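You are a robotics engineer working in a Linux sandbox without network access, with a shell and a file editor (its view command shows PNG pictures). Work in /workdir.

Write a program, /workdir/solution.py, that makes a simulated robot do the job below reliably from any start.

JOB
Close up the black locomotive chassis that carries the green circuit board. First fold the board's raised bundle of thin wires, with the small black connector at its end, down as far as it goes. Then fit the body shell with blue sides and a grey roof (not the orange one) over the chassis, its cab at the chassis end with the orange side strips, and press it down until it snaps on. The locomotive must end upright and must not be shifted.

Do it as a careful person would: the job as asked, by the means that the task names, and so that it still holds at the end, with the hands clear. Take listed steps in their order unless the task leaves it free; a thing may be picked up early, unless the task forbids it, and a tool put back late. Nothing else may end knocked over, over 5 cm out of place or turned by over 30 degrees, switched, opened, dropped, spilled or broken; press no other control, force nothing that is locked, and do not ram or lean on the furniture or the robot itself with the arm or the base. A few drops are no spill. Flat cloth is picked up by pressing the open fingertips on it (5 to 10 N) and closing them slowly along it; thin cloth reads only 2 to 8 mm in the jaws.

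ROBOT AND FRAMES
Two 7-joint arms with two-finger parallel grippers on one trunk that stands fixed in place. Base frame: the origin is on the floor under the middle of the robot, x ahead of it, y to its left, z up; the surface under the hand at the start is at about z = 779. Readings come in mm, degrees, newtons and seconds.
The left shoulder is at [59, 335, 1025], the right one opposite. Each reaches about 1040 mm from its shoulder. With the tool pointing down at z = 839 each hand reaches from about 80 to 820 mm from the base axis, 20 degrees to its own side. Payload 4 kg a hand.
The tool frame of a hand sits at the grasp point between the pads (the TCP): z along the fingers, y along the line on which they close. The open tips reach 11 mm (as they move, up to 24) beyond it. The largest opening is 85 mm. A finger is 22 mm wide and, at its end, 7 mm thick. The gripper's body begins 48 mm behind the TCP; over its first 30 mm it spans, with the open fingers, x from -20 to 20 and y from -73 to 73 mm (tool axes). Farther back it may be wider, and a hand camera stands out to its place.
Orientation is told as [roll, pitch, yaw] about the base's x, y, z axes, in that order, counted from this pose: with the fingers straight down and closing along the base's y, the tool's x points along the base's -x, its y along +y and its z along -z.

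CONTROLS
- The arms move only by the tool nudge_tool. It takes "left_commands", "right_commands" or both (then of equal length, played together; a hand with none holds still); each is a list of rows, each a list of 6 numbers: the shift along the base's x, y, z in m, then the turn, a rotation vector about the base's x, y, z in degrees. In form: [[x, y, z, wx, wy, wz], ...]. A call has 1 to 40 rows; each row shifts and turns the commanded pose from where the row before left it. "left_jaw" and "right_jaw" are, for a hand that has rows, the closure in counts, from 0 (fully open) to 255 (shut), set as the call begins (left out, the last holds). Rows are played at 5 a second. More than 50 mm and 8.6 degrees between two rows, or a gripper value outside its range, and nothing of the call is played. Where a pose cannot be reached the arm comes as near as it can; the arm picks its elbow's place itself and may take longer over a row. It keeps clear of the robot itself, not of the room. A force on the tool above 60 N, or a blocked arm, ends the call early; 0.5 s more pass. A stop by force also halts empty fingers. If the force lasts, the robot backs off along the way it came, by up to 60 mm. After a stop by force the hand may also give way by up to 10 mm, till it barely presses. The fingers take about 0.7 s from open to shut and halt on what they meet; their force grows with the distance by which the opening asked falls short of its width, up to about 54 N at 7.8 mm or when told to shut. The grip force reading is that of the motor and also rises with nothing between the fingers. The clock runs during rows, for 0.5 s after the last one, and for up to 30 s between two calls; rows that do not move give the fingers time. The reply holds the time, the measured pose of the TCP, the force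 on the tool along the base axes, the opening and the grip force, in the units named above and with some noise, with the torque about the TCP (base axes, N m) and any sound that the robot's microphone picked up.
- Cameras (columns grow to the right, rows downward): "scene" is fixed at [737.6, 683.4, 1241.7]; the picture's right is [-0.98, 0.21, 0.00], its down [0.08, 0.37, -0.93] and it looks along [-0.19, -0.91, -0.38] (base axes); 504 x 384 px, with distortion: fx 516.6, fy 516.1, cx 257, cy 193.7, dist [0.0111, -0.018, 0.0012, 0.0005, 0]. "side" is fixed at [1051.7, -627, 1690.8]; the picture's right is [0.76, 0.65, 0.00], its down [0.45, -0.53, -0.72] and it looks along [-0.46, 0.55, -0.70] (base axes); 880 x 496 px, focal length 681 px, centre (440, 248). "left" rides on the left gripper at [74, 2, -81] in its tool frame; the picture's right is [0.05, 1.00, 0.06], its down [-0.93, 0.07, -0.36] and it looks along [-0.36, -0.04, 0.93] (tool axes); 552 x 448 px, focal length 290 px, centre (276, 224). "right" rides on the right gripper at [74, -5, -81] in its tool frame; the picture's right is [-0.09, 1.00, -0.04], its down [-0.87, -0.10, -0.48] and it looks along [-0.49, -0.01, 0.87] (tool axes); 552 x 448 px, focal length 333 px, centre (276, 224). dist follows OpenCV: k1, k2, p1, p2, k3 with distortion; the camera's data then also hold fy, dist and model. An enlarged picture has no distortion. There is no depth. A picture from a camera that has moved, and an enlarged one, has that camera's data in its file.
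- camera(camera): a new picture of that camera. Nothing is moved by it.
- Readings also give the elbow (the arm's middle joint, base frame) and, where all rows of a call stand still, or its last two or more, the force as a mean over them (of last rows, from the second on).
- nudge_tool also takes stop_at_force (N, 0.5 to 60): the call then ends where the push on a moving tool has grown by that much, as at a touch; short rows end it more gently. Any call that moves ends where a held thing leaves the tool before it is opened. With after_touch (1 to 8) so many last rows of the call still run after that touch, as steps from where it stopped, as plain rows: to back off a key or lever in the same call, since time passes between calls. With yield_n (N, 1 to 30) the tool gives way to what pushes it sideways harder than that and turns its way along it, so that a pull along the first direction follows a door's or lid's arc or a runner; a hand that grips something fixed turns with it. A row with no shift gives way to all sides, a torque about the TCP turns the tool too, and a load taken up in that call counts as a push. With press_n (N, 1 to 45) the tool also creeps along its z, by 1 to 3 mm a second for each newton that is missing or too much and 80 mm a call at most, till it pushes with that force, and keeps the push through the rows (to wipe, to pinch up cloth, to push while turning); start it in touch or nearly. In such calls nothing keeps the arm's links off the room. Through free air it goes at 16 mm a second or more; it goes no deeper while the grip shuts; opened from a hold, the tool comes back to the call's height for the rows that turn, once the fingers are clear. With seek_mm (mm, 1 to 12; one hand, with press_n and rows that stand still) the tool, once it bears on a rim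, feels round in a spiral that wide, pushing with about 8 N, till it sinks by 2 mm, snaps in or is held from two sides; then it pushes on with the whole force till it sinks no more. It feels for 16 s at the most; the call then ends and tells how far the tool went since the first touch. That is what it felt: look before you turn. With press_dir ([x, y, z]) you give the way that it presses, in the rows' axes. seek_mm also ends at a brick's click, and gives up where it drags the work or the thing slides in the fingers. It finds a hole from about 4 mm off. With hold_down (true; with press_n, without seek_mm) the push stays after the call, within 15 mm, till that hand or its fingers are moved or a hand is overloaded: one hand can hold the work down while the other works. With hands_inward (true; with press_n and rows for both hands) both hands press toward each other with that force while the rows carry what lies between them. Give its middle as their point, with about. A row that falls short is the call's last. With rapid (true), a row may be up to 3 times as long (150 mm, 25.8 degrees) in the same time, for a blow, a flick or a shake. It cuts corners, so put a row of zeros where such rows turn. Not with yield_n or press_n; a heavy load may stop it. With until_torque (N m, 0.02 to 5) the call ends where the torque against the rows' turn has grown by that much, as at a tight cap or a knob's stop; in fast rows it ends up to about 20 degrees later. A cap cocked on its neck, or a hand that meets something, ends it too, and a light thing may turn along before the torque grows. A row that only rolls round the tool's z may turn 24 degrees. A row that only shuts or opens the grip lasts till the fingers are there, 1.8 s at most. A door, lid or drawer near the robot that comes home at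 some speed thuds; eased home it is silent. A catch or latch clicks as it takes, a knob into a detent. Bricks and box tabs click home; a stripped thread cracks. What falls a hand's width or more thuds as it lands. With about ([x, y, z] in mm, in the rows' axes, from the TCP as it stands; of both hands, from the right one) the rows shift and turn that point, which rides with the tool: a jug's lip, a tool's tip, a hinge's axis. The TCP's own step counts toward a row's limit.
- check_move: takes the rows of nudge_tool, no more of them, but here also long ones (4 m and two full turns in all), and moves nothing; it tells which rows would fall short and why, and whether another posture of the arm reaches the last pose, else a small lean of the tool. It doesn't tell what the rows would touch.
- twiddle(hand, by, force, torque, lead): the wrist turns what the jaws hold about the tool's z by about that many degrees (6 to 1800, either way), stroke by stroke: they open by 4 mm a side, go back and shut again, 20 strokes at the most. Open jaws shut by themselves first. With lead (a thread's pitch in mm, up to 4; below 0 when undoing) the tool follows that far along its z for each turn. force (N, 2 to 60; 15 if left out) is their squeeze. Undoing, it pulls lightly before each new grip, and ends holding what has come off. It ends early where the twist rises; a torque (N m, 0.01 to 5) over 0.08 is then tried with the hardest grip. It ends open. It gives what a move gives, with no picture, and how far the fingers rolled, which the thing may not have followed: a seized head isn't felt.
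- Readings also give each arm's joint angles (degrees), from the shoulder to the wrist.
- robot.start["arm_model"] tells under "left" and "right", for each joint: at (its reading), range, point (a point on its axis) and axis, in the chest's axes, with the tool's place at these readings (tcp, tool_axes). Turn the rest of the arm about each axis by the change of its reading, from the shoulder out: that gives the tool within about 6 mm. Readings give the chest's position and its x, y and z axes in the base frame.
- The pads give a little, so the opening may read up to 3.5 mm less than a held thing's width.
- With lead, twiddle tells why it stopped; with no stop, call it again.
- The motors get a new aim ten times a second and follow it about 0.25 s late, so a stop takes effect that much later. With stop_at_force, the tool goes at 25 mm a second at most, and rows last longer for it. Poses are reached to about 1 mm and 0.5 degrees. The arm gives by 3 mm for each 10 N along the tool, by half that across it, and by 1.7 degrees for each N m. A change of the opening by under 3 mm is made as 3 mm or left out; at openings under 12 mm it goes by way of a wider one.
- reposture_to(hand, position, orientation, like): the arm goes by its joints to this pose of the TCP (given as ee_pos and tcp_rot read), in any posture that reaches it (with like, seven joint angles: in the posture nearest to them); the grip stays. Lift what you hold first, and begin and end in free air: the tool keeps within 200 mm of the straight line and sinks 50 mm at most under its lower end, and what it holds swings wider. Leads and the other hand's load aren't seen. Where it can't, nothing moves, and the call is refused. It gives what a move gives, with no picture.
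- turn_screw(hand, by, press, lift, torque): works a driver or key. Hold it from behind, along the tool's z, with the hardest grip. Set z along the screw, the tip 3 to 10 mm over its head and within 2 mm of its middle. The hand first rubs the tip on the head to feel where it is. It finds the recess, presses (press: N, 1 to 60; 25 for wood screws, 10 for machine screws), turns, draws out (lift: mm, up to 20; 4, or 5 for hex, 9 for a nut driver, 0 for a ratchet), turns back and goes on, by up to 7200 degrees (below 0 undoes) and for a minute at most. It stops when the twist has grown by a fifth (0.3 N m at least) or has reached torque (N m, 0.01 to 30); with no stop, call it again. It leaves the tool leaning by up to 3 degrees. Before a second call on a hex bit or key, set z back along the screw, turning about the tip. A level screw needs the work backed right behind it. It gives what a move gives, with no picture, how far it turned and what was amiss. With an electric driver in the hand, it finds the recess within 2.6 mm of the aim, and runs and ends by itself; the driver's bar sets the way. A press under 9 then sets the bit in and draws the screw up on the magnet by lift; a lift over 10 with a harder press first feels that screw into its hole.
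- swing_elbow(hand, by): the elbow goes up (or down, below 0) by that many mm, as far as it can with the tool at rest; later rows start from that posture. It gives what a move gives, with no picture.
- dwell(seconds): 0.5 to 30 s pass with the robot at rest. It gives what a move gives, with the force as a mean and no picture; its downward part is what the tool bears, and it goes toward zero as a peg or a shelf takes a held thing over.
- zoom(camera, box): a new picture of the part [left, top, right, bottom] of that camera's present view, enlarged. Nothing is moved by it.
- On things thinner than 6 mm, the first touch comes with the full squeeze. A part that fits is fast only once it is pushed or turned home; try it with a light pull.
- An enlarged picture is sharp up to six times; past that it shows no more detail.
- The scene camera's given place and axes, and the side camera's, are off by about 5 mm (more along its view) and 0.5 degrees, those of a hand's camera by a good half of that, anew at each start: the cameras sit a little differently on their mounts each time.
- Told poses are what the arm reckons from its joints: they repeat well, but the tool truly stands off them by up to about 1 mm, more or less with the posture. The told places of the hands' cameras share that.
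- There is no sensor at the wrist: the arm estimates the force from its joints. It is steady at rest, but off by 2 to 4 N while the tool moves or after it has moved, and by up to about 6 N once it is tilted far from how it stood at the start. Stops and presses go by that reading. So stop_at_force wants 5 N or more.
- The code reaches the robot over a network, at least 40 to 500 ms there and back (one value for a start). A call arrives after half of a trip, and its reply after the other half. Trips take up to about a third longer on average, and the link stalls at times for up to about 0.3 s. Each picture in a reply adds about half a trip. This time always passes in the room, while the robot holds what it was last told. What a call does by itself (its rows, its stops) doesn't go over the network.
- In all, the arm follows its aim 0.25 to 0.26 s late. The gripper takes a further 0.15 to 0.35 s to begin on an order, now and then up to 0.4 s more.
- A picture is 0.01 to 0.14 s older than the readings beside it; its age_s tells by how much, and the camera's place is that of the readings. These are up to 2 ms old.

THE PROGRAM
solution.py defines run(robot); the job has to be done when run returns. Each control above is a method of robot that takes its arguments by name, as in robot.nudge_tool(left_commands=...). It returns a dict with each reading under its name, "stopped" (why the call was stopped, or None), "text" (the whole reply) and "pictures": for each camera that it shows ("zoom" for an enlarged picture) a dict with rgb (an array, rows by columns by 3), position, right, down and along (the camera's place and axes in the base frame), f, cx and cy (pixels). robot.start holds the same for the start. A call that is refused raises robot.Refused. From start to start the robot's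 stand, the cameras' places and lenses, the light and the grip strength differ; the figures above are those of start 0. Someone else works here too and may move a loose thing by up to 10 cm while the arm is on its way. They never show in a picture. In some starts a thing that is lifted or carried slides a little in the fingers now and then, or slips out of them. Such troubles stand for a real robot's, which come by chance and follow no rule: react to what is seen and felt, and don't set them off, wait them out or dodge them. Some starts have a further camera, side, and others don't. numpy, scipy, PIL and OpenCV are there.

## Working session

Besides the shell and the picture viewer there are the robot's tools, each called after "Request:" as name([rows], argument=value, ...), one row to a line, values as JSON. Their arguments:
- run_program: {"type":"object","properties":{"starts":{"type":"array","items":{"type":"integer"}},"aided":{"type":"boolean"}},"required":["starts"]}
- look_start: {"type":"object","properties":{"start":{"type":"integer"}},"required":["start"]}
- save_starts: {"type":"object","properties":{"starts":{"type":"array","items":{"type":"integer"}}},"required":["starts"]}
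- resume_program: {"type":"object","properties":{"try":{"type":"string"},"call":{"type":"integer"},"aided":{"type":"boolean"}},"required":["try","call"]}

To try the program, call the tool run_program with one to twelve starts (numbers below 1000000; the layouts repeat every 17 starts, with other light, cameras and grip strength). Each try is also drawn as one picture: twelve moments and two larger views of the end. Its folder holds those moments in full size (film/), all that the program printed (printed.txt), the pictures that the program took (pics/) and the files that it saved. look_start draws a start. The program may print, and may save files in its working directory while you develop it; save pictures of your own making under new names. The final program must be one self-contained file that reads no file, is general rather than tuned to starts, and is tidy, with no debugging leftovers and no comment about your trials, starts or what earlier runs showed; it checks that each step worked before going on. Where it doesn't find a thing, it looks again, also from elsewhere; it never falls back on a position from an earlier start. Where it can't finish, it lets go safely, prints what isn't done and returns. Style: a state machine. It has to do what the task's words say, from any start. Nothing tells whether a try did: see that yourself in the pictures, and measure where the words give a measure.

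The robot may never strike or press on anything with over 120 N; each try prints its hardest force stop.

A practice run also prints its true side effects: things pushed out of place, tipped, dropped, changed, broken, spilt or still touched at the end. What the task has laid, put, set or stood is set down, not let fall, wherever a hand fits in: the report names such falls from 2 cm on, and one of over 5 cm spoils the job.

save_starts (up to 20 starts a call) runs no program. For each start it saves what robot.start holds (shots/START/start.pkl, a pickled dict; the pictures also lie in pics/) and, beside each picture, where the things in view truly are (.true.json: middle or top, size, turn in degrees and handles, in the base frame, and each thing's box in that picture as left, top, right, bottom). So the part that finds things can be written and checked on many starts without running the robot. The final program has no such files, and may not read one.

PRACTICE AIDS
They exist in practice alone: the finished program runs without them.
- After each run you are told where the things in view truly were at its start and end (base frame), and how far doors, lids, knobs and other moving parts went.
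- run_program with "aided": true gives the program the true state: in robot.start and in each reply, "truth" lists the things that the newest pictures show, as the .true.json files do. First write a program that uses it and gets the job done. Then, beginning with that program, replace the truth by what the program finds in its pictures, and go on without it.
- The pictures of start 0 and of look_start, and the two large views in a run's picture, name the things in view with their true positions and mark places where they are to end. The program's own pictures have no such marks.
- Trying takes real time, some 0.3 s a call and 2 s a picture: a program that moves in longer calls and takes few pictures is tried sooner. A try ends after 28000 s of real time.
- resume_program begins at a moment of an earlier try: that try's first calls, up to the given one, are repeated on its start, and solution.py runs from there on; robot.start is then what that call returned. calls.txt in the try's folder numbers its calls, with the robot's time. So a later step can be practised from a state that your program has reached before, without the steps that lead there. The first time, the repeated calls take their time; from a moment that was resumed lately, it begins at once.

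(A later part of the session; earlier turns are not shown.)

Request:
run_program(starts=[8,14,15,16], aided=true)

```text
start 8: the program ran to its end; ended at 161 s after 117 calls; force stops 0; side effects: none; picture: runs/021_start8/film.png
truly, at the start (base frame, mm): wire harness middle [788.0, 41.0, 854.0], turned to -40.0 degrees (shut -100.0, open 0.0); locomotive chassis middle [796.0, -9.0, 824.0], turned -78.0 degrees; blue spare shell middle [599.0, -74.0, 802.0], turned -71.0 degrees
truly, at the end (base frame, mm): locomotive chassis middle [796.0, -9.0, 824.0], turned -79.0 degrees; sound decoder middle [796.0, -6.0, 844.0], turned -79.0 degrees; blue spare shell middle [796.0, -8.0, 839.0], turned -79.0 degrees; steel probe middle [709.0, -3.0, 786.0], turned -103.0 degrees; harness socket middle [787.0, 52.0, 837.0], turned to -24.7 degrees (shut -25.0, open 90.0); motor flywheel middle [795.0, -4.0, 828.0], turned to -0.2 degrees (shut 0.0, open 360.0); five-pin plug middle [820.0, 44.0, 842.0], turned -61.0 degrees; front truck middle [783.0, 59.0, 811.0], turned to -0.0 degrees (shut 0.0, open 4.0); rear truck swivel middle [809.0, -69.0, 814.0], turned to 0.1 degrees (shut 0.0, open 9.0); rear truck leading wheelset middle [805.0, -54.0, 805.0], turned to -0.0 degrees (shut 0.0, open 360.0); rear truck middle [809.0, -72.0, 810.0], turned to 0.0 degrees (shut 0.0, open 4.0); roller stand middle [786.0, 42.0, 793.0], turned -78.0 degrees; third stand left roller middle [805.0, -50.0, 797.0], turned to -0.4 degrees (shut 0.0, open 360.0); rear lamp lead middle [850.0, 31.0, 847.0]; roller stand middle [780.0, 72.0, 793.0], turned -78.0 degrees; third stand right roller middle [806.0, -57.0, 797.0], turned to 1.3 degrees (shut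 0.0, open 360.0)
truly, parts that move: wire harness turns from -100 (shut) to 0 (open) degrees: -40 at the start, -99.5 to -40 on the way, -99.1 at the end; kitchen scale tare button slides from 0 (shut) to 2 (open) mm: -0 at the start, -0 to -0 on the way, -0 at the end; harness socket turns from -25 (shut) to 90 (open) degrees: -25 at the start, -25 to -24.7 on the way, -24.7 at the end; front truck turns from 0 (shut) to 4 (open) degrees: -0 at the start, -0.2 to -0 on the way, -0 at the end; motor flywheel turns from 0 (shut) to 360 (open) degrees: 0 at the start, -0.2 to 0 on the way, -0.2 at the end; rear truck swivel turns from 0 (shut) to 9 (open) degrees: -0 at the start, -0.1 to 0.1 on the way, 0.1 at the end; rear truck turns from 0 (shut) to 4 (open) degrees: 0 at the start, -0.2 to 0 on the way, 0 at the end; orange motor lead turns from 0 (shut) to 40 (open) degrees: 0 at the start, 0 to 0 on the way, 0 at the end
folded True fitted True sounds snap lean 39 {'CHECK_HARNESS': 3, 'FOLD_HARNESS': 2, 'CHECK_FIT': 2}

start 14: the program ran to its end; ended at 163 s after 127 calls; force stops 0; side effects: none; picture: runs/021_start14/film.png
truly, at the start (base frame, mm): wire harness middle [721.0, 26.0, 855.0], turned to -40.0 degrees (shut -100.0, open 0.0); locomotive chassis middle [726.0, -25.0, 824.0], turned -83.0 degrees; blue spare shell middle [525.0, -70.0, 802.0], turned -66.0 degrees; rear coupler middle [738.0, -131.0, 812.0], turned to 0.0 degrees (shut 0.0, open 18.0); rear truck middle [733.0, -89.0, 811.0], turned to 0.0 degrees (shut 0.0, open 4.0); sound decoder middle [725.0, -22.0, 844.0], turned -83.0 degrees; roller stand middle [735.0, -102.0, 794.0], turned -83.0 degrees; motor flywheel middle [725.0, -20.0, 829.0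], turned to 0.0 degrees (shut 0.0, open 360.0); roller stand middle [731.0, -71.0, 794.0], turned -83.0 degrees; steel probe middle [635.0, 1.0, 787.0], turned -116.0 degrees; harness socket middle [720.0, 39.0, 861.0], turned to -25.0 degrees (shut -25.0, open 90.0); boxed speaker middle [805.0, -51.0, 842.0], turned -84.0 degrees; five-pin plug middle [754.0, 25.0, 843.0], turned -66.0 degrees; front truck swivel middle [718.0, 41.0, 815.0], turned to -0.0 degrees (shut 0.0, open 9.0); rear lamp lead middle [782.0, 10.0, 847.0]; front truck middle [717.0, 44.0, 811.0], turned to -0.0 degrees (shut 0.0, open 4.0)
truly, at the end (base frame, mm): locomotive chassis middle [726.0, -25.0, 824.0], turned -83.0 degrees; sound decoder middle [725.0, -22.0, 844.0], turned -83.0 degrees; blue spare shell middle [726.0, -24.0, 840.0], turned -83.0 degrees; steel probe middle [635.0, 1.0, 787.0], turned -116.0 degrees; harness socket middle [721.0, 36.0, 838.0], turned to -25.1 degrees (shut -25.0, open 90.0); motor flywheel middle [725.0, -20.0, 829.0], turned to -1.4 degrees (shut 0.0, open 360.0); five-pin plug middle [754.0, 25.0, 843.0], turned -66.0 degrees; front truck middle [717.0, 44.0, 811.0], turned to -0.0 degrees (shut 0.0, open 4.0); rear truck leading wheelset middle [731.0, -71.0, 806.0], turned to -0.1 degrees (shut 0.0, open 360.0); rear truck middle [733.0, -89.0, 811.0], turned to 0.0 degrees (shut 0.0, open 4.0); roller stand middle [720.0, 26.0, 794.0], turned -83.0 degrees; third stand left roller middle [731.0, -67.0, 798.0], turned to -1.6 degrees (shut 0.0, open 360.0); third stand right roller middle [732.0, -74.0, 798.0], turned to 1.4 degrees (shut 0.0, open 360.0); rear lamp lead middle [782.0, 10.0, 847.0]; roller stand middle [716.0, 56.0, 794.0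], turned -83.0 degrees; speaker lead middle [788.0, 8.0, 849.0]
truly, parts that move: wire harness turns from -100 (shut) to 0 (open) degrees: -40 at the start, -99.3 to -40 on the way, -99 at the end; rear coupler turns from 0 (shut) to 18 (open) degrees: 0 at the start, 0 to 0 on the way, -0 at the end; rear truck turns from 0 (shut) to 4 (open) degrees: 0 at the start, -0.1 to 0.1 on the way, 0 at the end; motor flywheel turns from 0 (shut) to 360 (open) degrees: 0 at the start, -1.4 to 0.1 on the way, -1.4 at the end; harness socket turns from -25 (shut) to 90 (open) degrees: -25 at the start, -25.1 to -25 on the way, -25.1 at the end; front truck swivel turns from 0 (shut) to 9 (open) degrees: -0 at the start, -0.1 to -0 on the way, -0 at the end; front truck turns from 0 (shut) to 4 (open) degrees: -0 at the start, -0.1 to -0 on the way, -0 at the end; rear truck swivel turns from 0 (shut) to 9 (open) degrees: -0 at the start, -0 to -0 on the way, -0 at the end
folded True fitted True sounds snap lean 25 {'CHECK_HARNESS': 3, 'FOLD_HARNESS': 2, 'CHECK_FIT': 2}

start 15: the program ran to its end; ended at 182 s after 128 calls; force stops 0; side effects: none; picture: runs/021_start15/film.png
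truly, at the start (base frame, mm): wire harness middle [629.0, 124.0, 841.0], turned to -40.0 degrees (shut -100.0, open 0.0); locomotive chassis middle [641.0, 74.0, 811.0], turned -74.0 degrees; blue spare shell middle [455.0, -12.0, 789.0], turned -72.0 degrees; steel probe middle [541.0, 26.0, 774.0], turned -88.0 degrees; sound decoder middle [640.0, 77.0, 831.0], turned -74.0 degrees; rear coupler middle [671.0, -28.0, 798.0], turned to 0.0 degrees (shut 0.0, open 18.0); harness socket middle [626.0, 136.0, 848.0], turned to -25.0 degrees (shut -25.0, open 90.0); rear truck middle [659.0, 13.0, 797.0], turned to 0.0 degrees (shut 0.0, open 4.0); motor flywheel middle [640.0, 79.0, 815.0], turned to 0.0 degrees (shut 0.0, open 360.0); roller stand middle [662.0, 0.0, 780.0], turned -74.0 degrees; roller stand middle [654.0, 30.0, 780.0], turned -74.0 degrees; five-pin plug middle [661.0, 129.0, 829.0], turned -57.0 degrees; front truck middle [622.0, 141.0, 798.0], turned to -0.0 degrees (shut 0.0, open 4.0); boxed speaker middle [724.0, 61.0, 829.0], turned -75.0 degrees; rear lamp lead middle [691.0, 118.0, 834.0]; speaker lead middle [697.0, 117.0, 835.0]
truly, at the end (base frame, mm): wire harness middle [629.0, 122.0, 832.0], turned to -99.2 degrees (shut -100.0, open 0.0); locomotive chassis middle [641.0, 75.0, 811.0], turned -74.0 degrees; steel probe middle [541.0, 26.0, 774.0], turned -88.0 degrees; sound decoder middle [640.0, 78.0, 831.0], turned -74.0 degrees; blue spare shell middle [641.0, 76.0, 826.0], turned -74.0 degrees; harness socket middle [626.0, 134.0, 824.0], turned to -24.6 degrees (shut -25.0, open 90.0); motor flywheel middle [640.0, 80.0, 815.0], turned to 0.4 degrees (shut 0.0, open 360.0); five-pin plug middle [661.0, 129.0, 829.0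], turned -57.0 degrees; front truck middle [622.0, 141.0, 798.0], turned to -0.0 degrees (shut 0.0, open 4.0); roller stand middle [627.0, 124.0, 780.0], turned -74.0 degrees; roller stand middle [618.0, 154.0, 780.0], turned -74.0 degrees; rear truck leading wheelset middle [654.0, 31.0, 792.0], turned to 0.0 degrees (shut 0.0, open 360.0); rear lamp lead middle [691.0, 118.0, 834.0]; rear truck middle [659.0, 13.0, 797.0], turned to 0.0 degrees (shut 0.0, open 4.0); speaker lead middle [697.0, 117.0, 835.0]; third stand left roller middle [653.0, 34.0, 784.0], turned to 0.1 degrees (shut 0.0, open 360.0)
truly, parts that move: wire harness turns from -100 (shut) to 0 (open) degrees: -40 at the start, -99.2 to -40 on the way, -99.2 at the end; rear coupler turns from 0 (shut) to 18 (open) degrees: 0 at the start, 0 to 0 on the way, 0 at the end; harness socket turns from -25 (shut) to 90 (open) degrees: -25 at the start, -25 to -24.6 on the way, -24.6 at the end; rear truck turns from 0 (shut) to 4 (open) degrees: 0 at the start, -0.1 to 0.1 on the way, 0 at the end; motor flywheel turns from 0 (shut) to 360 (open) degrees: 0 at the start, 0 to 0.4 on the way, 0.4 at the end; front truck turns from 0 (shut) to 4 (open) degrees: -0 at the start, -0.1 to 0.1 on the way, -0 at the end; front truck swivel turns from 0 (shut) to 9 (open) degrees: -0 at the start, -0 to -0 on the way, 0 at the end; orange motor lead turns from 0 (shut) to 40 (open) degrees: 0 at the start, 0 to 0 on the way, 0 at the end
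folded True fitted True sounds snap lean 25 {'CHECK_HARNESS': 3, 'FOLD_HARNESS': 2, 'FIND_SHELL': 2, 'PICK_SHELL': 2, 'CHECK_FIT': 2}

start 16: the program ran to its end; ended at 144 s after 105 calls; force stops 0; side effects: none; picture: runs/021_start16/film.png
truly, at the start (base frame, mm): wire harness middle [626.0, 128.0, 856.0], turned to -40.0 degrees (shut -100.0, open 0.0); locomotive chassis middle [638.0, 79.0, 825.0], turned -74.0 degrees; blue spare shell middle [444.0, -18.0, 803.0], turned -74.0 degrees; sound decoder middle [637.0, 82.0, 845.0], turned -74.0 degrees; rear truck swivel middle [655.0, 20.0, 816.0], turned to -0.0 degrees (shut 0.0, open 9.0); rear coupler middle [667.0, -24.0, 813.0], turned to 0.0 degrees (shut 0.0, open 18.0); rear truck middle [656.0, 17.0, 812.0], turned to 0.0 degrees (shut 0.0, open 4.0); motor flywheel middle [637.0, 84.0, 829.0], turned to 0.0 degrees (shut 0.0, open 360.0); harness socket middle [623.0, 141.0, 862.0], turned to -25.0 degrees (shut -25.0, open 90.0); roller stand middle [659.0, 4.0, 794.0], turned -74.0 degrees; roller stand middle [651.0, 35.0, 794.0], turned -74.0 degrees; steel probe middle [554.0, 105.0, 788.0], turned -105.0 degrees; five-pin plug middle [658.0, 133.0, 843.0], turned -57.0 degrees; front truck swivel middle [620.0, 143.0, 816.0], turned to -0.0 degrees (shut 0.0, open 9.0); front truck middle [619.0, 146.0, 812.0], turned to -0.0 degrees (shut 0.0, open 4.0); boxed speaker middle [721.0, 65.0, 843.0], turned -76.0 degrees
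truly, at the end (base frame, mm): wire harness middle [627.0, 127.0, 846.0], turned to -99.1 degrees (shut -100.0, open 0.0); locomotive chassis middle [638.0, 79.0, 825.0], turned -74.0 degrees; sound decoder middle [637.0, 82.0, 845.0], turned -74.0 degrees; blue spare shell middle [638.0, 80.0, 840.0], turned -75.0 degrees; harness socket middle [624.0, 139.0, 838.0], turned to -24.8 degrees (shut -25.0, open 90.0); steel probe middle [554.0, 105.0, 788.0], turned -105.0 degrees; motor flywheel middle [637.0, 84.0, 829.0], turned to 0.1 degrees (shut 0.0, open 360.0); five-pin plug middle [658.0, 133.0, 843.0], turned -57.0 degrees; front truck middle [619.0, 146.0, 812.0], turned to -0.0 degrees (shut 0.0, open 4.0); rear truck swivel middle [655.0, 20.0, 816.0], turned to -0.0 degrees (shut 0.0, open 9.0); roller stand middle [624.0, 129.0, 794.0], turned -74.0 degrees; rear truck leading wheelset middle [651.0, 35.0, 807.0], turned to 0.0 degrees (shut 0.0, open 360.0); rear truck middle [656.0, 17.0, 812.0], turned to 0.0 degrees (shut 0.0, open 4.0); roller stand middle [616.0, 158.0, 794.0], turned -74.0 degrees; third stand left roller middle [650.0, 38.0, 799.0], turned to -0.6 degrees (shut 0.0, open 360.0); speaker lead middle [694.0, 121.0, 850.0]
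truly, parts that move: wire harness turns from -100 (shut) to 0 (open) degrees: -40 at the start, -99.3 to -40 on the way, -99.1 at the end; rear truck swivel turns from 0 (shut) to 9 (open) degrees: -0 at the start, -0.2 to -0 on the way, -0 at the end; rear coupler turns from 0 (shut) to 18 (open) degrees: 0 at the start, 0 to 0 on the way, -0 at the end; rear truck turns from 0 (shut) to 4 (open) degrees: 0 at the start, -0.1 to 0.1 on the way, 0 at the end; motor flywheel turns from 0 (shut) to 360 (open) degrees: 0 at the start, 0 to 0.1 on the way, 0.1 at the end; harness socket turns from -25 (shut) to 90 (open) degrees: -25 at the start, -28.7 to -24.8 on the way, -24.8 at the end; front truck swivel turns from 0 (shut) to 9 (open) degrees: -0 at the start, -0.2 to -0 on the way, -0 at the end; front truck turns from 0 (shut) to 4 (open) degrees: -0 at the start, -0.1 to 0.1 on the way, -0 at the end
folded True fitted True sounds snap lean 25 {'CHECK_HARNESS': 3, 'FOLD_HARNESS': 2, 'CHECK_FIT': 2}
```

```bash
cd /workdir && sed 's/  */ /g' runs/021_start8/log.txt | grep -v -e 'stopped in row' -e 'measure SHELL 5' | sed 's/| harness.*//' | sed -n '/LOWER_SHELL/,$p' | cut -c1-120; echo; sed 's/  */ /g' runs/021_start15/log.txt | sed -n '/FIND_SHELL/,/LOWER_SHELL/p' | cut -c1-150; grep -h -A1 'heard: snap' runs/021*/log.txt | grep -v heard
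```

```text
== LOWER_SHELL t 90.4 shot 26 
 held True 22.8 [ 0.55 0.31 0.37 -0.00 -0.52 -0.11] vs seat [ 0.42 0.36 41.45 -0.08 0.08 -0.09]
 settled [ 0.11 0.10 34.14 -0.08 0.18 -0.09]
 mv True [-0.38 0.75 11.34 -0.00 0.18 -0.15] [-0.09 1.04 -1.40]
== SEAT_SHELL t 95.4 shot 27 
 mv True [-0.18 0.20 9.44 -0.00 0.18 -0.15] [-0.10 2.47 -0.60]
 mv True [ 0.18 0.07 1.77 -0.16 -0.12 -0.13] [ 1.82 1.87 4.00]
 held True 22.8 [ 0.50 0.30 0.56 0.00 -0.70 0.01] vs seat [ 0.14 0.07 1.96 -0.15 -0.30 0.00]
== CHECK_FIT t 102.6 shot 28 
 measure CHASSIS 14 [-0.02 -0.62 0.03 0.01 0.02 0.13]
 measure SHELL 6 [-0.37 0.09 -1.09 -0.01 0.05 0.03]
== PRESS_SHELL t 110.5 shot 32 
 pr True [64.40 -0.24 75.04] [-0.85 1.81 -3.60]
 pr True [63.89 -0.44 44.13] [ 1.15 1.09 -1.10]
 pR True [-64.25 -0.08 73.83] [-1.59 0.23 -0.60]
 pR True [-64.16 0.16 43.83] [-0.64 -1.60 0.20]
 pr True [63.67 -0.64 34.75] [ 1.31 2.38 1.70]
 pR True [-64.28 -0.52 34.64] [ 0.15 1.71 1.40]
 pR True [-64.24 -0.42 34.35] [ 0.01 1.02 4.10]
 pr True [63.64 -0.15 34.37] [ 1.24 3.01 5.70]
 pR True [-64.06 -0.45 34.16] [-0.85 1.30 7.30]
 pr True [63.71 -0.36 34.09] [ 1.91 3.79 8.60]
 pR True [-63.69 -0.45 33.97] [-0.27 0.67 9.60]
 pR True [-63.78 -0.43 33.78] [-0.15 0.75 12.30]
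 pr True [63.72 -0.69 33.90] [ 2.34 3.39 11.30]
 pR True [-63.77 -0.25 33.70] [-0.35 -0.23 15.90]
 pr True [63.56 -0.81 33.92] [ 2.94 4.29 14.00]
 pr True [63.59 -0.96 33.73] [ 2.13 4.36 15.90]
 pR True [-63.83 -0.39 33.60] [-0.12 -0.08 18.00]
 pr True [63.70 -1.07 33.65] [ 2.46 3.98 18.90]
 pR True [-63.73 -0.70 33.51] [-0.66 0.75 21.10]
 !! heard: snap
 pr True [63.54 -1.23 32.57] [ 3.40 3.07 20.10]
 pr True [63.43 -1.15 33.00] [ 2.61 2.21 10.10]
 pR True [-64.26 -0.23 33.17] [-0.81 -0.44 10.30]
 pr True [63.57 -0.82 33.84] [ 1.76 2.08 -0.30]
 pR True [-64.26 0.13 33.33] [-1.13 -0.99 1.20]
 pr True [64.55 -0.99 62.44] [ 1.45 2.05 -2.30]
 pR True [-63.75 0.13 63.83] [ 0.33 -0.38 0.10]
 pR True [-308.54 551.95 255.90] [-1.25 0.87 0.00]
== CHECK_FIT t 154.7 shot 32 
 measure CHASSIS 14 [-0.01 0.21 0.06 0.01 -0.01 -0.21]
 measure SHELL 6 [-0.72 0.11 -2.31 -0.02 0.02 0.00]
== WITHDRAW t 158.6 shot 36 
end 

== FIND_SHELL t 56.0 shot 17 | harness -99.1 -24.6 shell [455.0, -12.0, 789.0] -72.0 0 ch [641.0, 74.0, 811.0]
 search 0.73@[453, -13, 770] 0.73@[454, -13, 768] 0.64@[464, -24, 756] 0.32@[442, -7, 801] 0.18@[261, 195, 786]
 measure SHELL 8 [-1.70 -1.03 -1.40 -0.03 -0.00 0.27]
== PICK_SHELL t 60.5 shot 20 | harness -99.1 -24.6 shell [455.0, -12.0, 789.0] -72.0 0 ch [641.0, 74.0, 811.0]
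 measure SHELL 5 [ 0.91 0.75 0.98 -0.00 -0.00 0.11]
 measure SHELL 5 [-0.27 -0.15 0.34 0.00 -0.01 -0.07]
 !! stopped in row 4 (left hand): the held thing left the tool; the commanded pose is now the measured one
== FIND_SHELL t 86.8 shot 22 | harness -99.1 -24.6 shell [455.0, -13.0, 789.0] -72.0 0 ch [641.0, 74.0, 811.0]
 search 0.75@[453, -13, 771] 0.75@[453, -13, 770] 0.75@[452, -13, 772] 0.24@[314, -19, 774] 0.19@[359, 8, 776]
 measure SHELL 8 [-1.02 -1.12 -1.59 -0.02 -0.00 0.42]
== PICK_SHELL t 90.8 shot 25 | harness -99.1 -24.6 shell [455.0, -13.0, 789.0] -72.0 0 ch [641.0, 74.0, 811.0]
 measure SHELL 5 [ 0.04 1.12 1.15 -0.00 -0.00 0.08]
 measure SHELL 5 [-0.26 -0.26 0.46 0.00 -0.01 -0.08]
== SIGHT_SEAT t 115.4 shot 27 | harness -99.1 -24.6 shell [454.0, -13.0, 869.0] -72.0 0 ch [641.0, 74.0, 811.0]
 measure SHELL 5 [ 0.17 0.81 0.74 0.00 -0.36 -0.13]
 held True 22.9 [ 0.17 0.81 0.74 0.00 -0.36 -0.13] vs seat [68.53 88.60 46.75 0.00 -0.36 -0.13]
 measure CHASSIS 16 [ 0.39 0.04 -0.56 -0.01 -0.13 0.02]
== LOWER_SHELL t 120.4 shot 31 | harness -99.1 -24.6 shell [593.0, 62.0, 867.0] -74.0 0 ch [641.0, 74.0, 811.0]
   pR True [-63.71  -0.57  31.99] [  1.24   1.05  19.80]
--
   pR True [-64.23  -0.69  32.35] [-2.05 -0.23 13.30]
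--
   pr True [ 63.74   0.19  33.05] [-0.37  1.25  7.00]
--
   pr True [63.54 -1.23 32.57] [  3.40   3.07  20.10]
```

View /workdir/runs/021_start8/film.png

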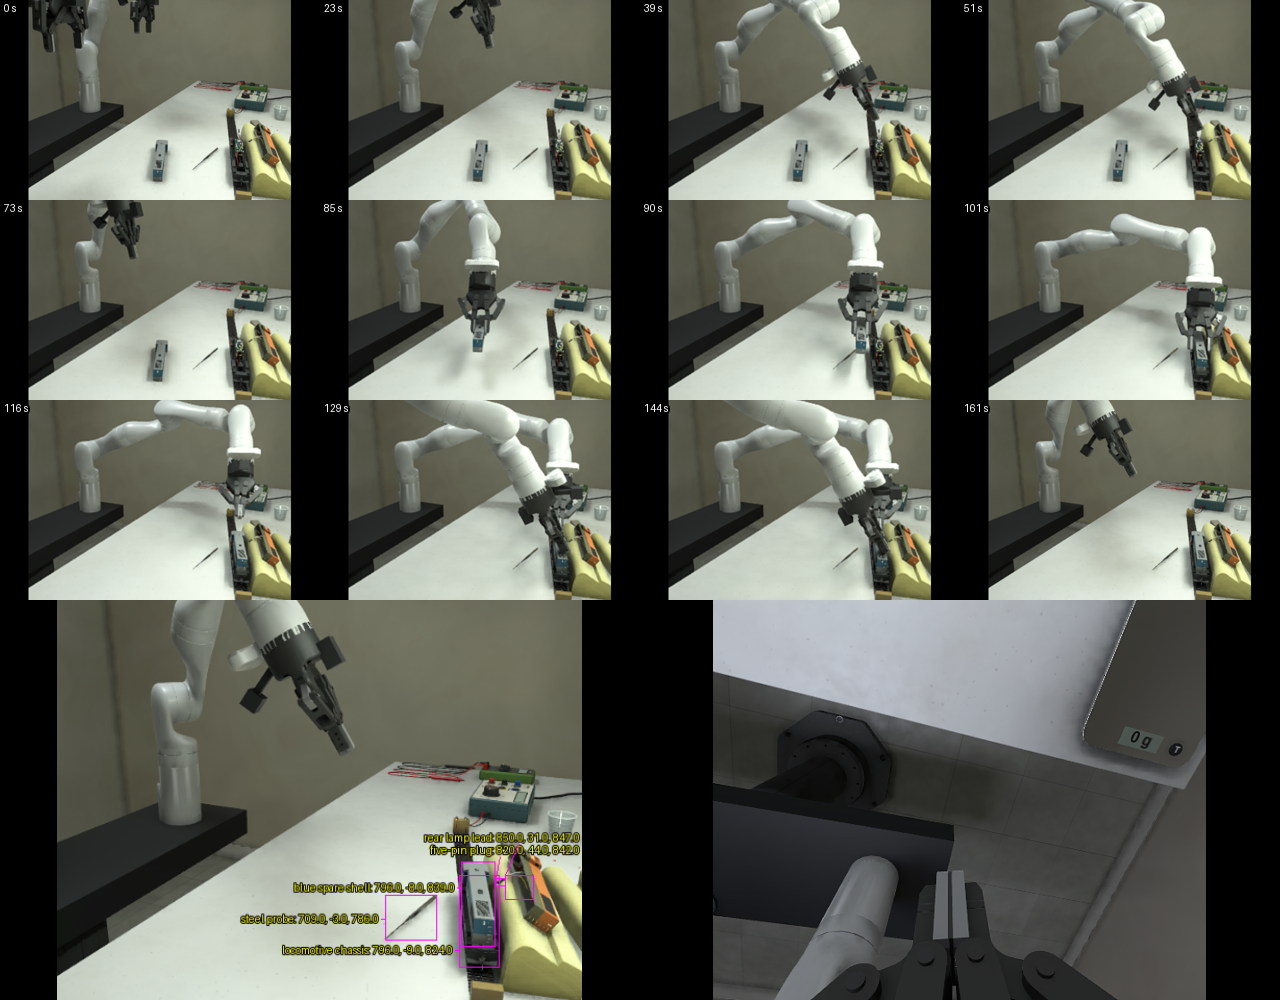

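```bash
cd /workdir && ls && ls dev dev/parts runs && wc -l dev/parts/*.py && cat dev/build.sh
```

```text
dev
pics
runs
shots
solution.py
start0
dev:
R.pkl
build.sh
calib.py
common.py
data.py
he3.npy
hook_scan.py
lib_head.py
lint.py
m.png
m_scene.png
mont.py
ortho.py
parts
t1.py
t10.py
t2.py
t3.py
t4.py
t5.py
t6.py
t7.py
t8.py
t9.py
v.png

dev/parts:
a_vision.py
b_hand0.py
b_robot.py
c_job.py
collect1.py
z_debug.py
z_log.py

runs:
002_start1
003_start1
004_start1
005_start1
006_start1
007_start3
009_start1
010_start2
010_start6
010_start7
011_start7
012_start4
012_start6
013_start0
013_start10
013_start11
013_start5
013_start8
013_start9
014_start12
014_start13
014_start14
014_start8
015_start8
016_start8
017_start5
018_start12
019_start12
019_start30
020_start12
020_start14
020_start8
021_start14
021_start15
021_start16
021_start8
  328 dev/parts/a_vision.py
   36 dev/parts/b_hand0.py
  183 dev/parts/b_robot.py
  370 dev/parts/c_job.py
   67 dev/parts/collect1.py
   49 dev/parts/z_debug.py
   35 dev/parts/z_log.py
 1068 total
#!/bin/sh
cd /workdir/dev
if [ "$1" = final ]; then cat parts/a_vision.py parts/b_robot.py parts/c_job.py > ../solution.py
else cat parts/a_vision.py parts/b_robot.py parts/c_job.py parts/z_log.py parts/z_debug.py $1 > ../solution.py; fi
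python3 -c "import sys; sys.dont_write_bytecode=True; sys.path.insert(0,'/workdir'); import solution" && wc -l ../solution.py
python3 lint.py
```

```bash
cd /workdir && cat dev/parts/c_job.py
```

```text
# ------------------------------------------------------------------- the job

BENCH_HEIGHT = 779                      # nominal, for the first search only
WORK_AREA = (700, 50)
SEARCH_OFFSETS = ((0, 0), (-130, 0), (130, 0), (0, 220), (0, -220), (-200, 220), (-200, -220), (0, 440))

# Position, yaw and joint angles from which each wrist can make the turns that the job needs.
LEFT_POSTURE = ([470, 200, 1100], 20, [-10, 20, -30, 80, 10, 85, 130])
RIGHT_POSTURE = ([330, -420, 1100], -165, [-45, 10, -30, 95, 0, 80, 30])

# Close-ups (x, y, z, radius) in a thing's own frame.
CHASSIS_SPOTS = [(x, 10, 8, 42) for x in (-66, 0, 66)]
HARNESS_SPOTS = [(55, 5, 15, 42)]
SHELL_SPOTS = [(-54, 0, 28, 46)]
HELD_SHELL_SPOTS = [(-52, 0, 34, 44)]

# How far a guessed pose may be off.
ROUGHLY_KNOWN = (10, 10, 10, 0.7, 0.7, 5)
STANDING = (5, 5, 1.5, 0.1, 0.1, 3)
BETWEEN_PADS = (10, 2, 10, 0.1, 10, 1)
OVER_CHASSIS = (2, 0.3, 3, 0.1, 0.1, 0.1)

FROM_THE_SIDE = turn(z=-90) @ turn(y=-30)       # the hand against the chassis, to look and to fold
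FINGERTIP = shift(-4, 0, -24)                   # the spot on the shut fingers that folds the harness
FINGER_EDGE = shift(11, 0, -24)                 # their lowest edge when the wrist leans
CONNECTOR_EDGE = (19, 0, 4.5)                   # where the harness is pushed
GRIP_POINT = shift(-6, 0, 33)                   # on the shell
LEANS = (25, 32, 39, 45, 50)                    # of the wrist toward the cab; more lean reaches farther
HOOD_WIDTH, ROOF_HEIGHT = 22.8, 34
TRUCK_OFFSET = 64                               # from the middle; the roof is pressed over each truck
PRESS_LIMIT = 54

# Heights of the shell's rim above its seat.
CARRY_HEIGHT, HOVER_HEIGHT, PAST_BOARD_HEIGHT, ON_CLIPS_HEIGHT = 42, 34, 12, 3.5
# The rim clears the circuit board, then the walkways, by about half a mm. These are the
# sideways shifts (and turns) to try in order while it lands on them.
BOARD_OFFSETS = ((0.55, 0), (0.8, 0), (0.2, 0), (1.2, 0), (0.55, 0.3), (0.55, -0.3), (-0.3, 0))
WALKWAY_OFFSETS = (0.15, -0.2, 0.5, -0.6, 0.9)


class State(Enum):
    GET_READY = auto()
    FIND_CHASSIS = auto()
    SURVEY_CHASSIS = auto()
    CHECK_HARNESS = auto()
    FOLD_HARNESS = auto()
    FIND_SHELL = auto()
    PICK_SHELL = auto()
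    SIGHT_SEAT = auto()
    LOWER_SHELL = auto()
    SEAT_SHELL = auto()
    CHECK_FIT = auto()
    PRESS_SHELL = auto()
    WITHDRAW = auto()
    DONE = auto()


class Job:
    """Each state is the method of its name, which gives the next state."""

    VISITS = {State.LOWER_SHELL: 20, State.SIGHT_SEAT: 14, State.FIND_SHELL: 10, State.PICK_SHELL: 10}
    USUAL_VISITS = 6

    def __init__(self, robot):
        self.robot = robot
        self.hand, self.other_hand = Hand(robot, "left"), Hand(robot, "right")
        self.eye = Eye(robot, self.hand)
        self.visits = dict.fromkeys(State, 0)
        self.sightings = []
        self.chassis = None             # poses in the base frame, as last seen
        self.shell = None
        self.bench_spot = None
        self.lean = None
        self.held = None                # the shell in the hand, as last seen
        self.slope = None               # of the harness, as last seen
        self.push_slope = None          # where the last push on it was aimed
        self.resisted_pushes = 0
        self.folded = False
        self.fitted = False

    def run(self):
        state = State.GET_READY
        while state is not State.DONE:
            self.visits[state] += 1
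            if self.visits[state] > self.VISITS.get(state, self.USUAL_VISITS):
                state = State.WITHDRAW
            try:
                state = getattr(self, state.name.lower())()
            except self.robot.Refused as refusal:
                print("The robot refused a call:", refusal)
                state = State.DONE if state is State.WITHDRAW else State.WITHDRAW
        if not self.folded:
            print("Not done: the wire bundle is not folded down.")
        if not self.fitted:
            print("Not done: the blue shell is not snapped onto the chassis.")

    # ---- looking

    def scan(self, model, middle, height):
        """Look over the bench, from middle outward, and yield where the model may stand."""
        for offset in SEARCH_OFFSETS:
            view = self.eye.viewpoint(shift(*np.add(middle, offset), height) @ turn(y=-15), 420)
            if self.hand.reaches(view) and self.hand.move(view, jaw=SHUT, rest=2):
                for rough in self.eye.candidates(model, height):
                    yield self.eye.align(model, rough)

    def look(self, model, guess, spots, doubt):
        return self.eye.measure(self.eye.close_ups(guess, spots), model, guess, doubt)

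    def side_view(self, swing=0):
        return self.eye.viewpoint(self.chassis @ shift(z=10) @ turn(y=swing) @ FROM_THE_SIDE, 205)

    def top_view(self):
        """Beside the chassis, with the hand turned as it will be for the fit."""
        distance = 175 / np.cos(np.radians(self.lean) - Eye.GAZE)
        return self.eye.viewpoint(self.chassis @ shift(z=10) @ turn(y=self.lean), distance, aside=85)

    def update_chassis(self, pictures, landmarks):
        seen = self.eye.measure(pictures, CHASSIS, self.chassis, STANDING)
        if seen.landmarks >= landmarks:
            self.chassis = levelled(self.eye.pose_of(seen))
        return seen.landmarks >= landmarks

    def update_shell(self, guess):
        seen = self.look(SHELL, guess, SHELL_SPOTS, STANDING)
        if seen.landmarks >= 5:
            self.shell = levelled(self.eye.pose_of(seen))
        return seen.landmarks >= 5

    def holding(self):
        return abs(self.hand.opening - HOOD_WIDTH) < 3.5

    def update_held(self):
        """See how the shell sits in the fingers, where it may have slid or swung."""
        if not self.holding():
            return False
        guess = self.hand.pose @ self.held
        pictures = self.eye.close_ups(guess, HELD_SHELL_SPOTS)
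        for swing in (0, -8, 8, -16, 16):
            for slide in (0, -6, 6, -12, 12):
                trial = guess @ GRIP_POINT @ turn(y=swing) @ shift(slide) @ inv(GRIP_POINT)
                seen = self.eye.measure(pictures, SHELL, trial, BETWEEN_PADS)
                if seen.landmarks >= 5:
                    self.held = inv(self.hand.pose) @ self.eye.pose_of(seen)
                    return True
                if len(pictures) == 1:
                    pictures.append(self.eye.zoom(apply(guess, HELD_SHELL_SPOTS[0][:3]), 75))
        return False

    # ---- handling

    @property
    def grasp(self):
        """The hand on the shell, as planned."""
        return GRIP_POINT @ turn(y=self.lean)

    def seat(self, height=0.0, aside=0.0, spin=0.0):
        """The hand's pose that has the held shell this far off its seat."""
        return self.chassis @ shift(0, aside, height) @ turn(z=spin) @ inv(self.held)

    def rim_height(self):
        return (inv(self.chassis) @ self.hand.pose @ self.held)[2, 3]

    @property
    def snapped(self):
        return "snap" in self.hand.sounds + self.other_hand.sounds

    def rise_clear(self):
        return self.hand.rise_to(self.chassis[2, 3] + CARRY_HEIGHT + GRIP_POINT[2, 3])

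    def take_hold(self):
        """Come down round the shell and grip it, provided it stays where it was seen."""
        self.hand.travel(shift(z=70) @ self.shell @ self.grasp, jaw=OPEN)
        if not self.update_shell(self.shell):
            return False
        expected = self.shell
        self.hand.move(shift(z=35) @ expected @ self.grasp, CARRY)
        if not (self.hand.move(expected @ self.grasp, SLOW, rest=1, stop_at_force=TOUCH + 2)
                and self.update_shell(expected) and norm(to_twist(inv(expected) @ self.shell)) < 4):
            return False
        self.hand.set_jaw(GRIP)
        self.held = inv(self.grasp)
        return self.holding()

    def let_go(self):
        if self.held is not None:
            self.hand.set_jaw(AJAR)
            self.held = None
        self.rise_clear()

    def put_back(self):
        """Stand the shell, if it is still held, where it was found."""
        if self.holding():
            place = self.bench_spot @ inv(self.held)
            self.rise_clear()
            if self.hand.move(shift(z=self.hand.aim[2, 3] - place[2, 3]) @ place, CARRY):
                self.hand.move(place, SLOW, stop_at_force=TOUCH)
        self.let_go()
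        return State.FIND_SHELL

    # ---- states

    def get_ready(self):
        ready = [self.other_hand.take_posture(*RIGHT_POSTURE), self.hand.take_posture(*LEFT_POSTURE)]
        return State.FIND_CHASSIS if all(ready) else State.GET_READY

    def find_chassis(self):
        for guess in self.scan(CHASSIS, WORK_AREA, BENCH_HEIGHT + DECK_HEIGHT):
            seen = self.look(CHASSIS, guess, CHASSIS_SPOTS, ROUGHLY_KNOWN)
            if seen.landmarks >= 10:
                self.sightings = [seen]
                self.chassis = levelled(self.eye.pose_of(seen))
                return State.SURVEY_CHASSIS
        return State.WITHDRAW

    def survey_chassis(self):
        """See the chassis from three directions, which also tells how the camera sits."""
        with_margin = shift(x=12, z=CARRY_HEIGHT) @ self.chassis @ GRIP_POINT
        self.lean = next((lean for lean in LEANS if self.hand.reaches(with_margin @ turn(y=lean))), LEANS[-1])
        for view in (self.side_view(), self.side_view(swing=35), self.top_view()):
            self.hand.travel(view)
            pictures = self.eye.close_ups(self.chassis, CHASSIS_SPOTS)
            seen = self.eye.measure(pictures, CHASSIS, self.chassis, ROUGHLY_KNOWN)
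            if seen.landmarks < 9:
                seen = self.eye.measure(pictures, CHASSIS, self.eye.align(CHASSIS, self.chassis), ROUGHLY_KNOWN)
            self.sightings.append(seen)
            correction, chassis, disagreement = calibrate(self.sightings)
            if seen.landmarks < 9 or disagreement > 6:
                self.rise_clear()
                return State.FIND_CHASSIS
            self.eye.correction, self.chassis = correction, chassis
        return State.CHECK_HARNESS

    def check_harness(self):
        self.hand.travel(self.eye.viewpoint(self.chassis @ shift(50, 0, 15) @ FROM_THE_SIDE, 170), jaw=SHUT)
        pictures = self.eye.close_ups(self.chassis, HARNESS_SPOTS)
        if not self.update_chassis(pictures, 6):
            return State.FIND_CHASSIS
        hinge = inv(self.eye.place_of(pictures[0])) @ self.chassis @ HINGE
        self.slope = harness_slope(pictures[0], hinge)
        self.folded = FOLDED_SLOPE - self.slope <= (6 if self.resisted_pushes >= 2 else 2)
        return State.FIND_SHELL if self.folded else State.FOLD_HARNESS

    def fold_harness(self):
        """Push the connector down along its arc with the shut fingertips. The first push
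        stops short, and the later ones add what was seen to be missing."""
        def on_connector(slope):
            edge = apply(HINGE @ turn(y=slope), CONNECTOR_EDGE)
            return self.chassis @ shift(*edge - (1.5, 0, 0)) @ FROM_THE_SIDE @ inv(FINGERTIP)

        if self.push_slope is None:
            aim = FOLDED_SLOPE - 8
        else:
            aim = self.push_slope + min(FOLDED_SLOPE - self.slope, 12)
        self.hand.move(shift(z=20) @ on_connector(self.slope), CARRY)
        slopes = [*np.arange(self.slope - 10, aim - 15, 30), aim]
        if all(self.hand.feel_toward(on_connector(slope), force=10) for slope in slopes):
            self.push_slope = aim
        else:
            self.resisted_pushes += 1
        self.hand.move(shift(z=30) @ self.hand.aim, CARRY)
        return State.CHECK_HARNESS

    def find_shell(self):
        self.rise_clear()
        bench = self.chassis[2, 3] - DECK_HEIGHT
        middle = self.chassis[:2, 3] - (180, 0) if self.shell is None else self.shell[:2, 3]
        for guess in self.scan(SHELL, middle, bench):
            if self.update_shell(self.eye.onto_level(guess, bench)):
                self.bench_spot = self.shell
                return State.PICK_SHELL
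        return State.WITHDRAW

    def pick_shell(self):
        if self.take_hold() and self.rise_clear():
            return State.SIGHT_SEAT
        return self.put_back()

    def sight_seat(self):
        self.rise_clear()
        self.hand.move(self.top_view(), CARRY, rest=2)
        if not self.update_held():
            return self.put_back()
        if not self.update_chassis(self.eye.close_ups(self.chassis, CHASSIS_SPOTS), 8):
            self.put_back()
            return State.FIND_CHASSIS
        self.hand.move(self.seat(CARRY_HEIGHT, aside=50), CARRY)
        return State.LOWER_SHELL

    def lower_shell(self):
        """Line the shell up and feel it down over the circuit board."""
        attempt = self.visits[State.LOWER_SHELL]
        offset = BOARD_OFFSETS[(attempt - 1) % len(BOARD_OFFSETS)]
        self.hand.move(self.seat(CARRY_HEIGHT, *offset), CARRY, rest=1)
        if not self.update_held():
            return self.put_back()
        self.hand.settle(self.seat(HOVER_HEIGHT, *offset))
        self.hand.feel_toward(self.seat(PAST_BOARD_HEIGHT, *offset))
        if self.rim_height() < PAST_BOARD_HEIGHT + 4:
            return State.SEAT_SHELL
        self.hand.rise_to(self.seat(HOVER_HEIGHT)[2, 3], SLOW)
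        return State.LOWER_SHELL if attempt % 2 else State.SIGHT_SEAT

    def seat_shell(self):
        """Feel the shell down between the walkways until it rests on its clips."""
        for aside in WALKWAY_OFFSETS:
            self.hand.feel_toward(self.seat(PAST_BOARD_HEIGHT - 2, aside))
            self.hand.feel_toward(self.seat(-3, aside))
            if not self.update_held() or self.snapped or self.rim_height() < ON_CLIPS_HEIGHT:
                self.let_go()
                return State.CHECK_FIT
            self.hand.rise_to(self.seat(PAST_BOARD_HEIGHT)[2, 3], SLOW)
        self.hand.rise_to(self.seat(HOVER_HEIGHT)[2, 3], SLOW)
        return State.SIGHT_SEAT

    def check_fit(self):
        """See from the side how high the shell stands on the chassis."""
        for swing in (0, 20):
            self.hand.travel(self.side_view(swing), jaw=SHUT)
            pictures = self.eye.close_ups(self.chassis, CHASSIS_SPOTS + SHELL_SPOTS)
            chassis = self.eye.measure(pictures, CHASSIS, self.chassis, STANDING)
            shell = self.eye.measure(pictures, SHELL, self.eye.pose_of(chassis) @ shift(z=2), OVER_CHASSIS)
            if chassis.landmarks >= 8 and shell.landmarks >= 5:
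                break
        else:
            return State.FIND_SHELL
        self.chassis, self.shell = (levelled(self.eye.pose_of(seen)) for seen in (chassis, shell))
        gap = (inv(chassis.pose) @ shell.pose)[2, 3]
        self.fitted = gap < (1.5 if self.snapped else 0.3 if self.visits[State.PRESS_SHELL] else -1)
        if self.fitted:
            return State.WITHDRAW
        return State.PRESS_SHELL if gap < 2.5 else State.PICK_SHELL

    def press_shell(self):
        """Press both ends of the roof, one with each hand, until the snap."""
        hands = (self.hand, self.other_hand)
        edges = (shift(TRUCK_OFFSET) @ turn(y=self.lean), shift(-TRUCK_OFFSET) @ turn(z=90) @ turn(y=30))
        for hand, edge in zip(hands, edges):
            on_roof = self.chassis @ shift(z=ROOF_HEIGHT) @ edge @ inv(FINGER_EDGE)
            if not (hand.travel(shift(z=40) @ on_roof, jaw=SHUT)
                    and hand.move(shift(z=10) @ on_roof, SLOW, rest=2, stop_at_force=TOUCH + 4)):
                break
        else:
            pushes = [Push(hand, gap=10) for hand in hands]
            for _ in range(30):
                if self.snapped or sum(push.force for push in pushes) > PRESS_LIMIT:
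                    break
                if not any(push.harder() for push in sorted(pushes, key=lambda push: push.force)):
                    break
            for share in (0.5, 1):
                for push in pushes:
                    push.ease(share)
        for hand in hands:
            hand.move(shift(z=30) @ hand.aim, SLOW)
        self.other_hand.move(shift(*RIGHT_POSTURE[0]) @ turn(z=RIGHT_POSTURE[1]))
        return State.CHECK_FIT

    def withdraw(self):
        if self.held is not None:
            self.put_back()
        if self.chassis is not None:
            self.rise_clear()
            self.hand.move(shift(-150, 0, 100) @ self.hand.aim)
        return State.DONE


def run(robot):
    Job(robot).run()
```

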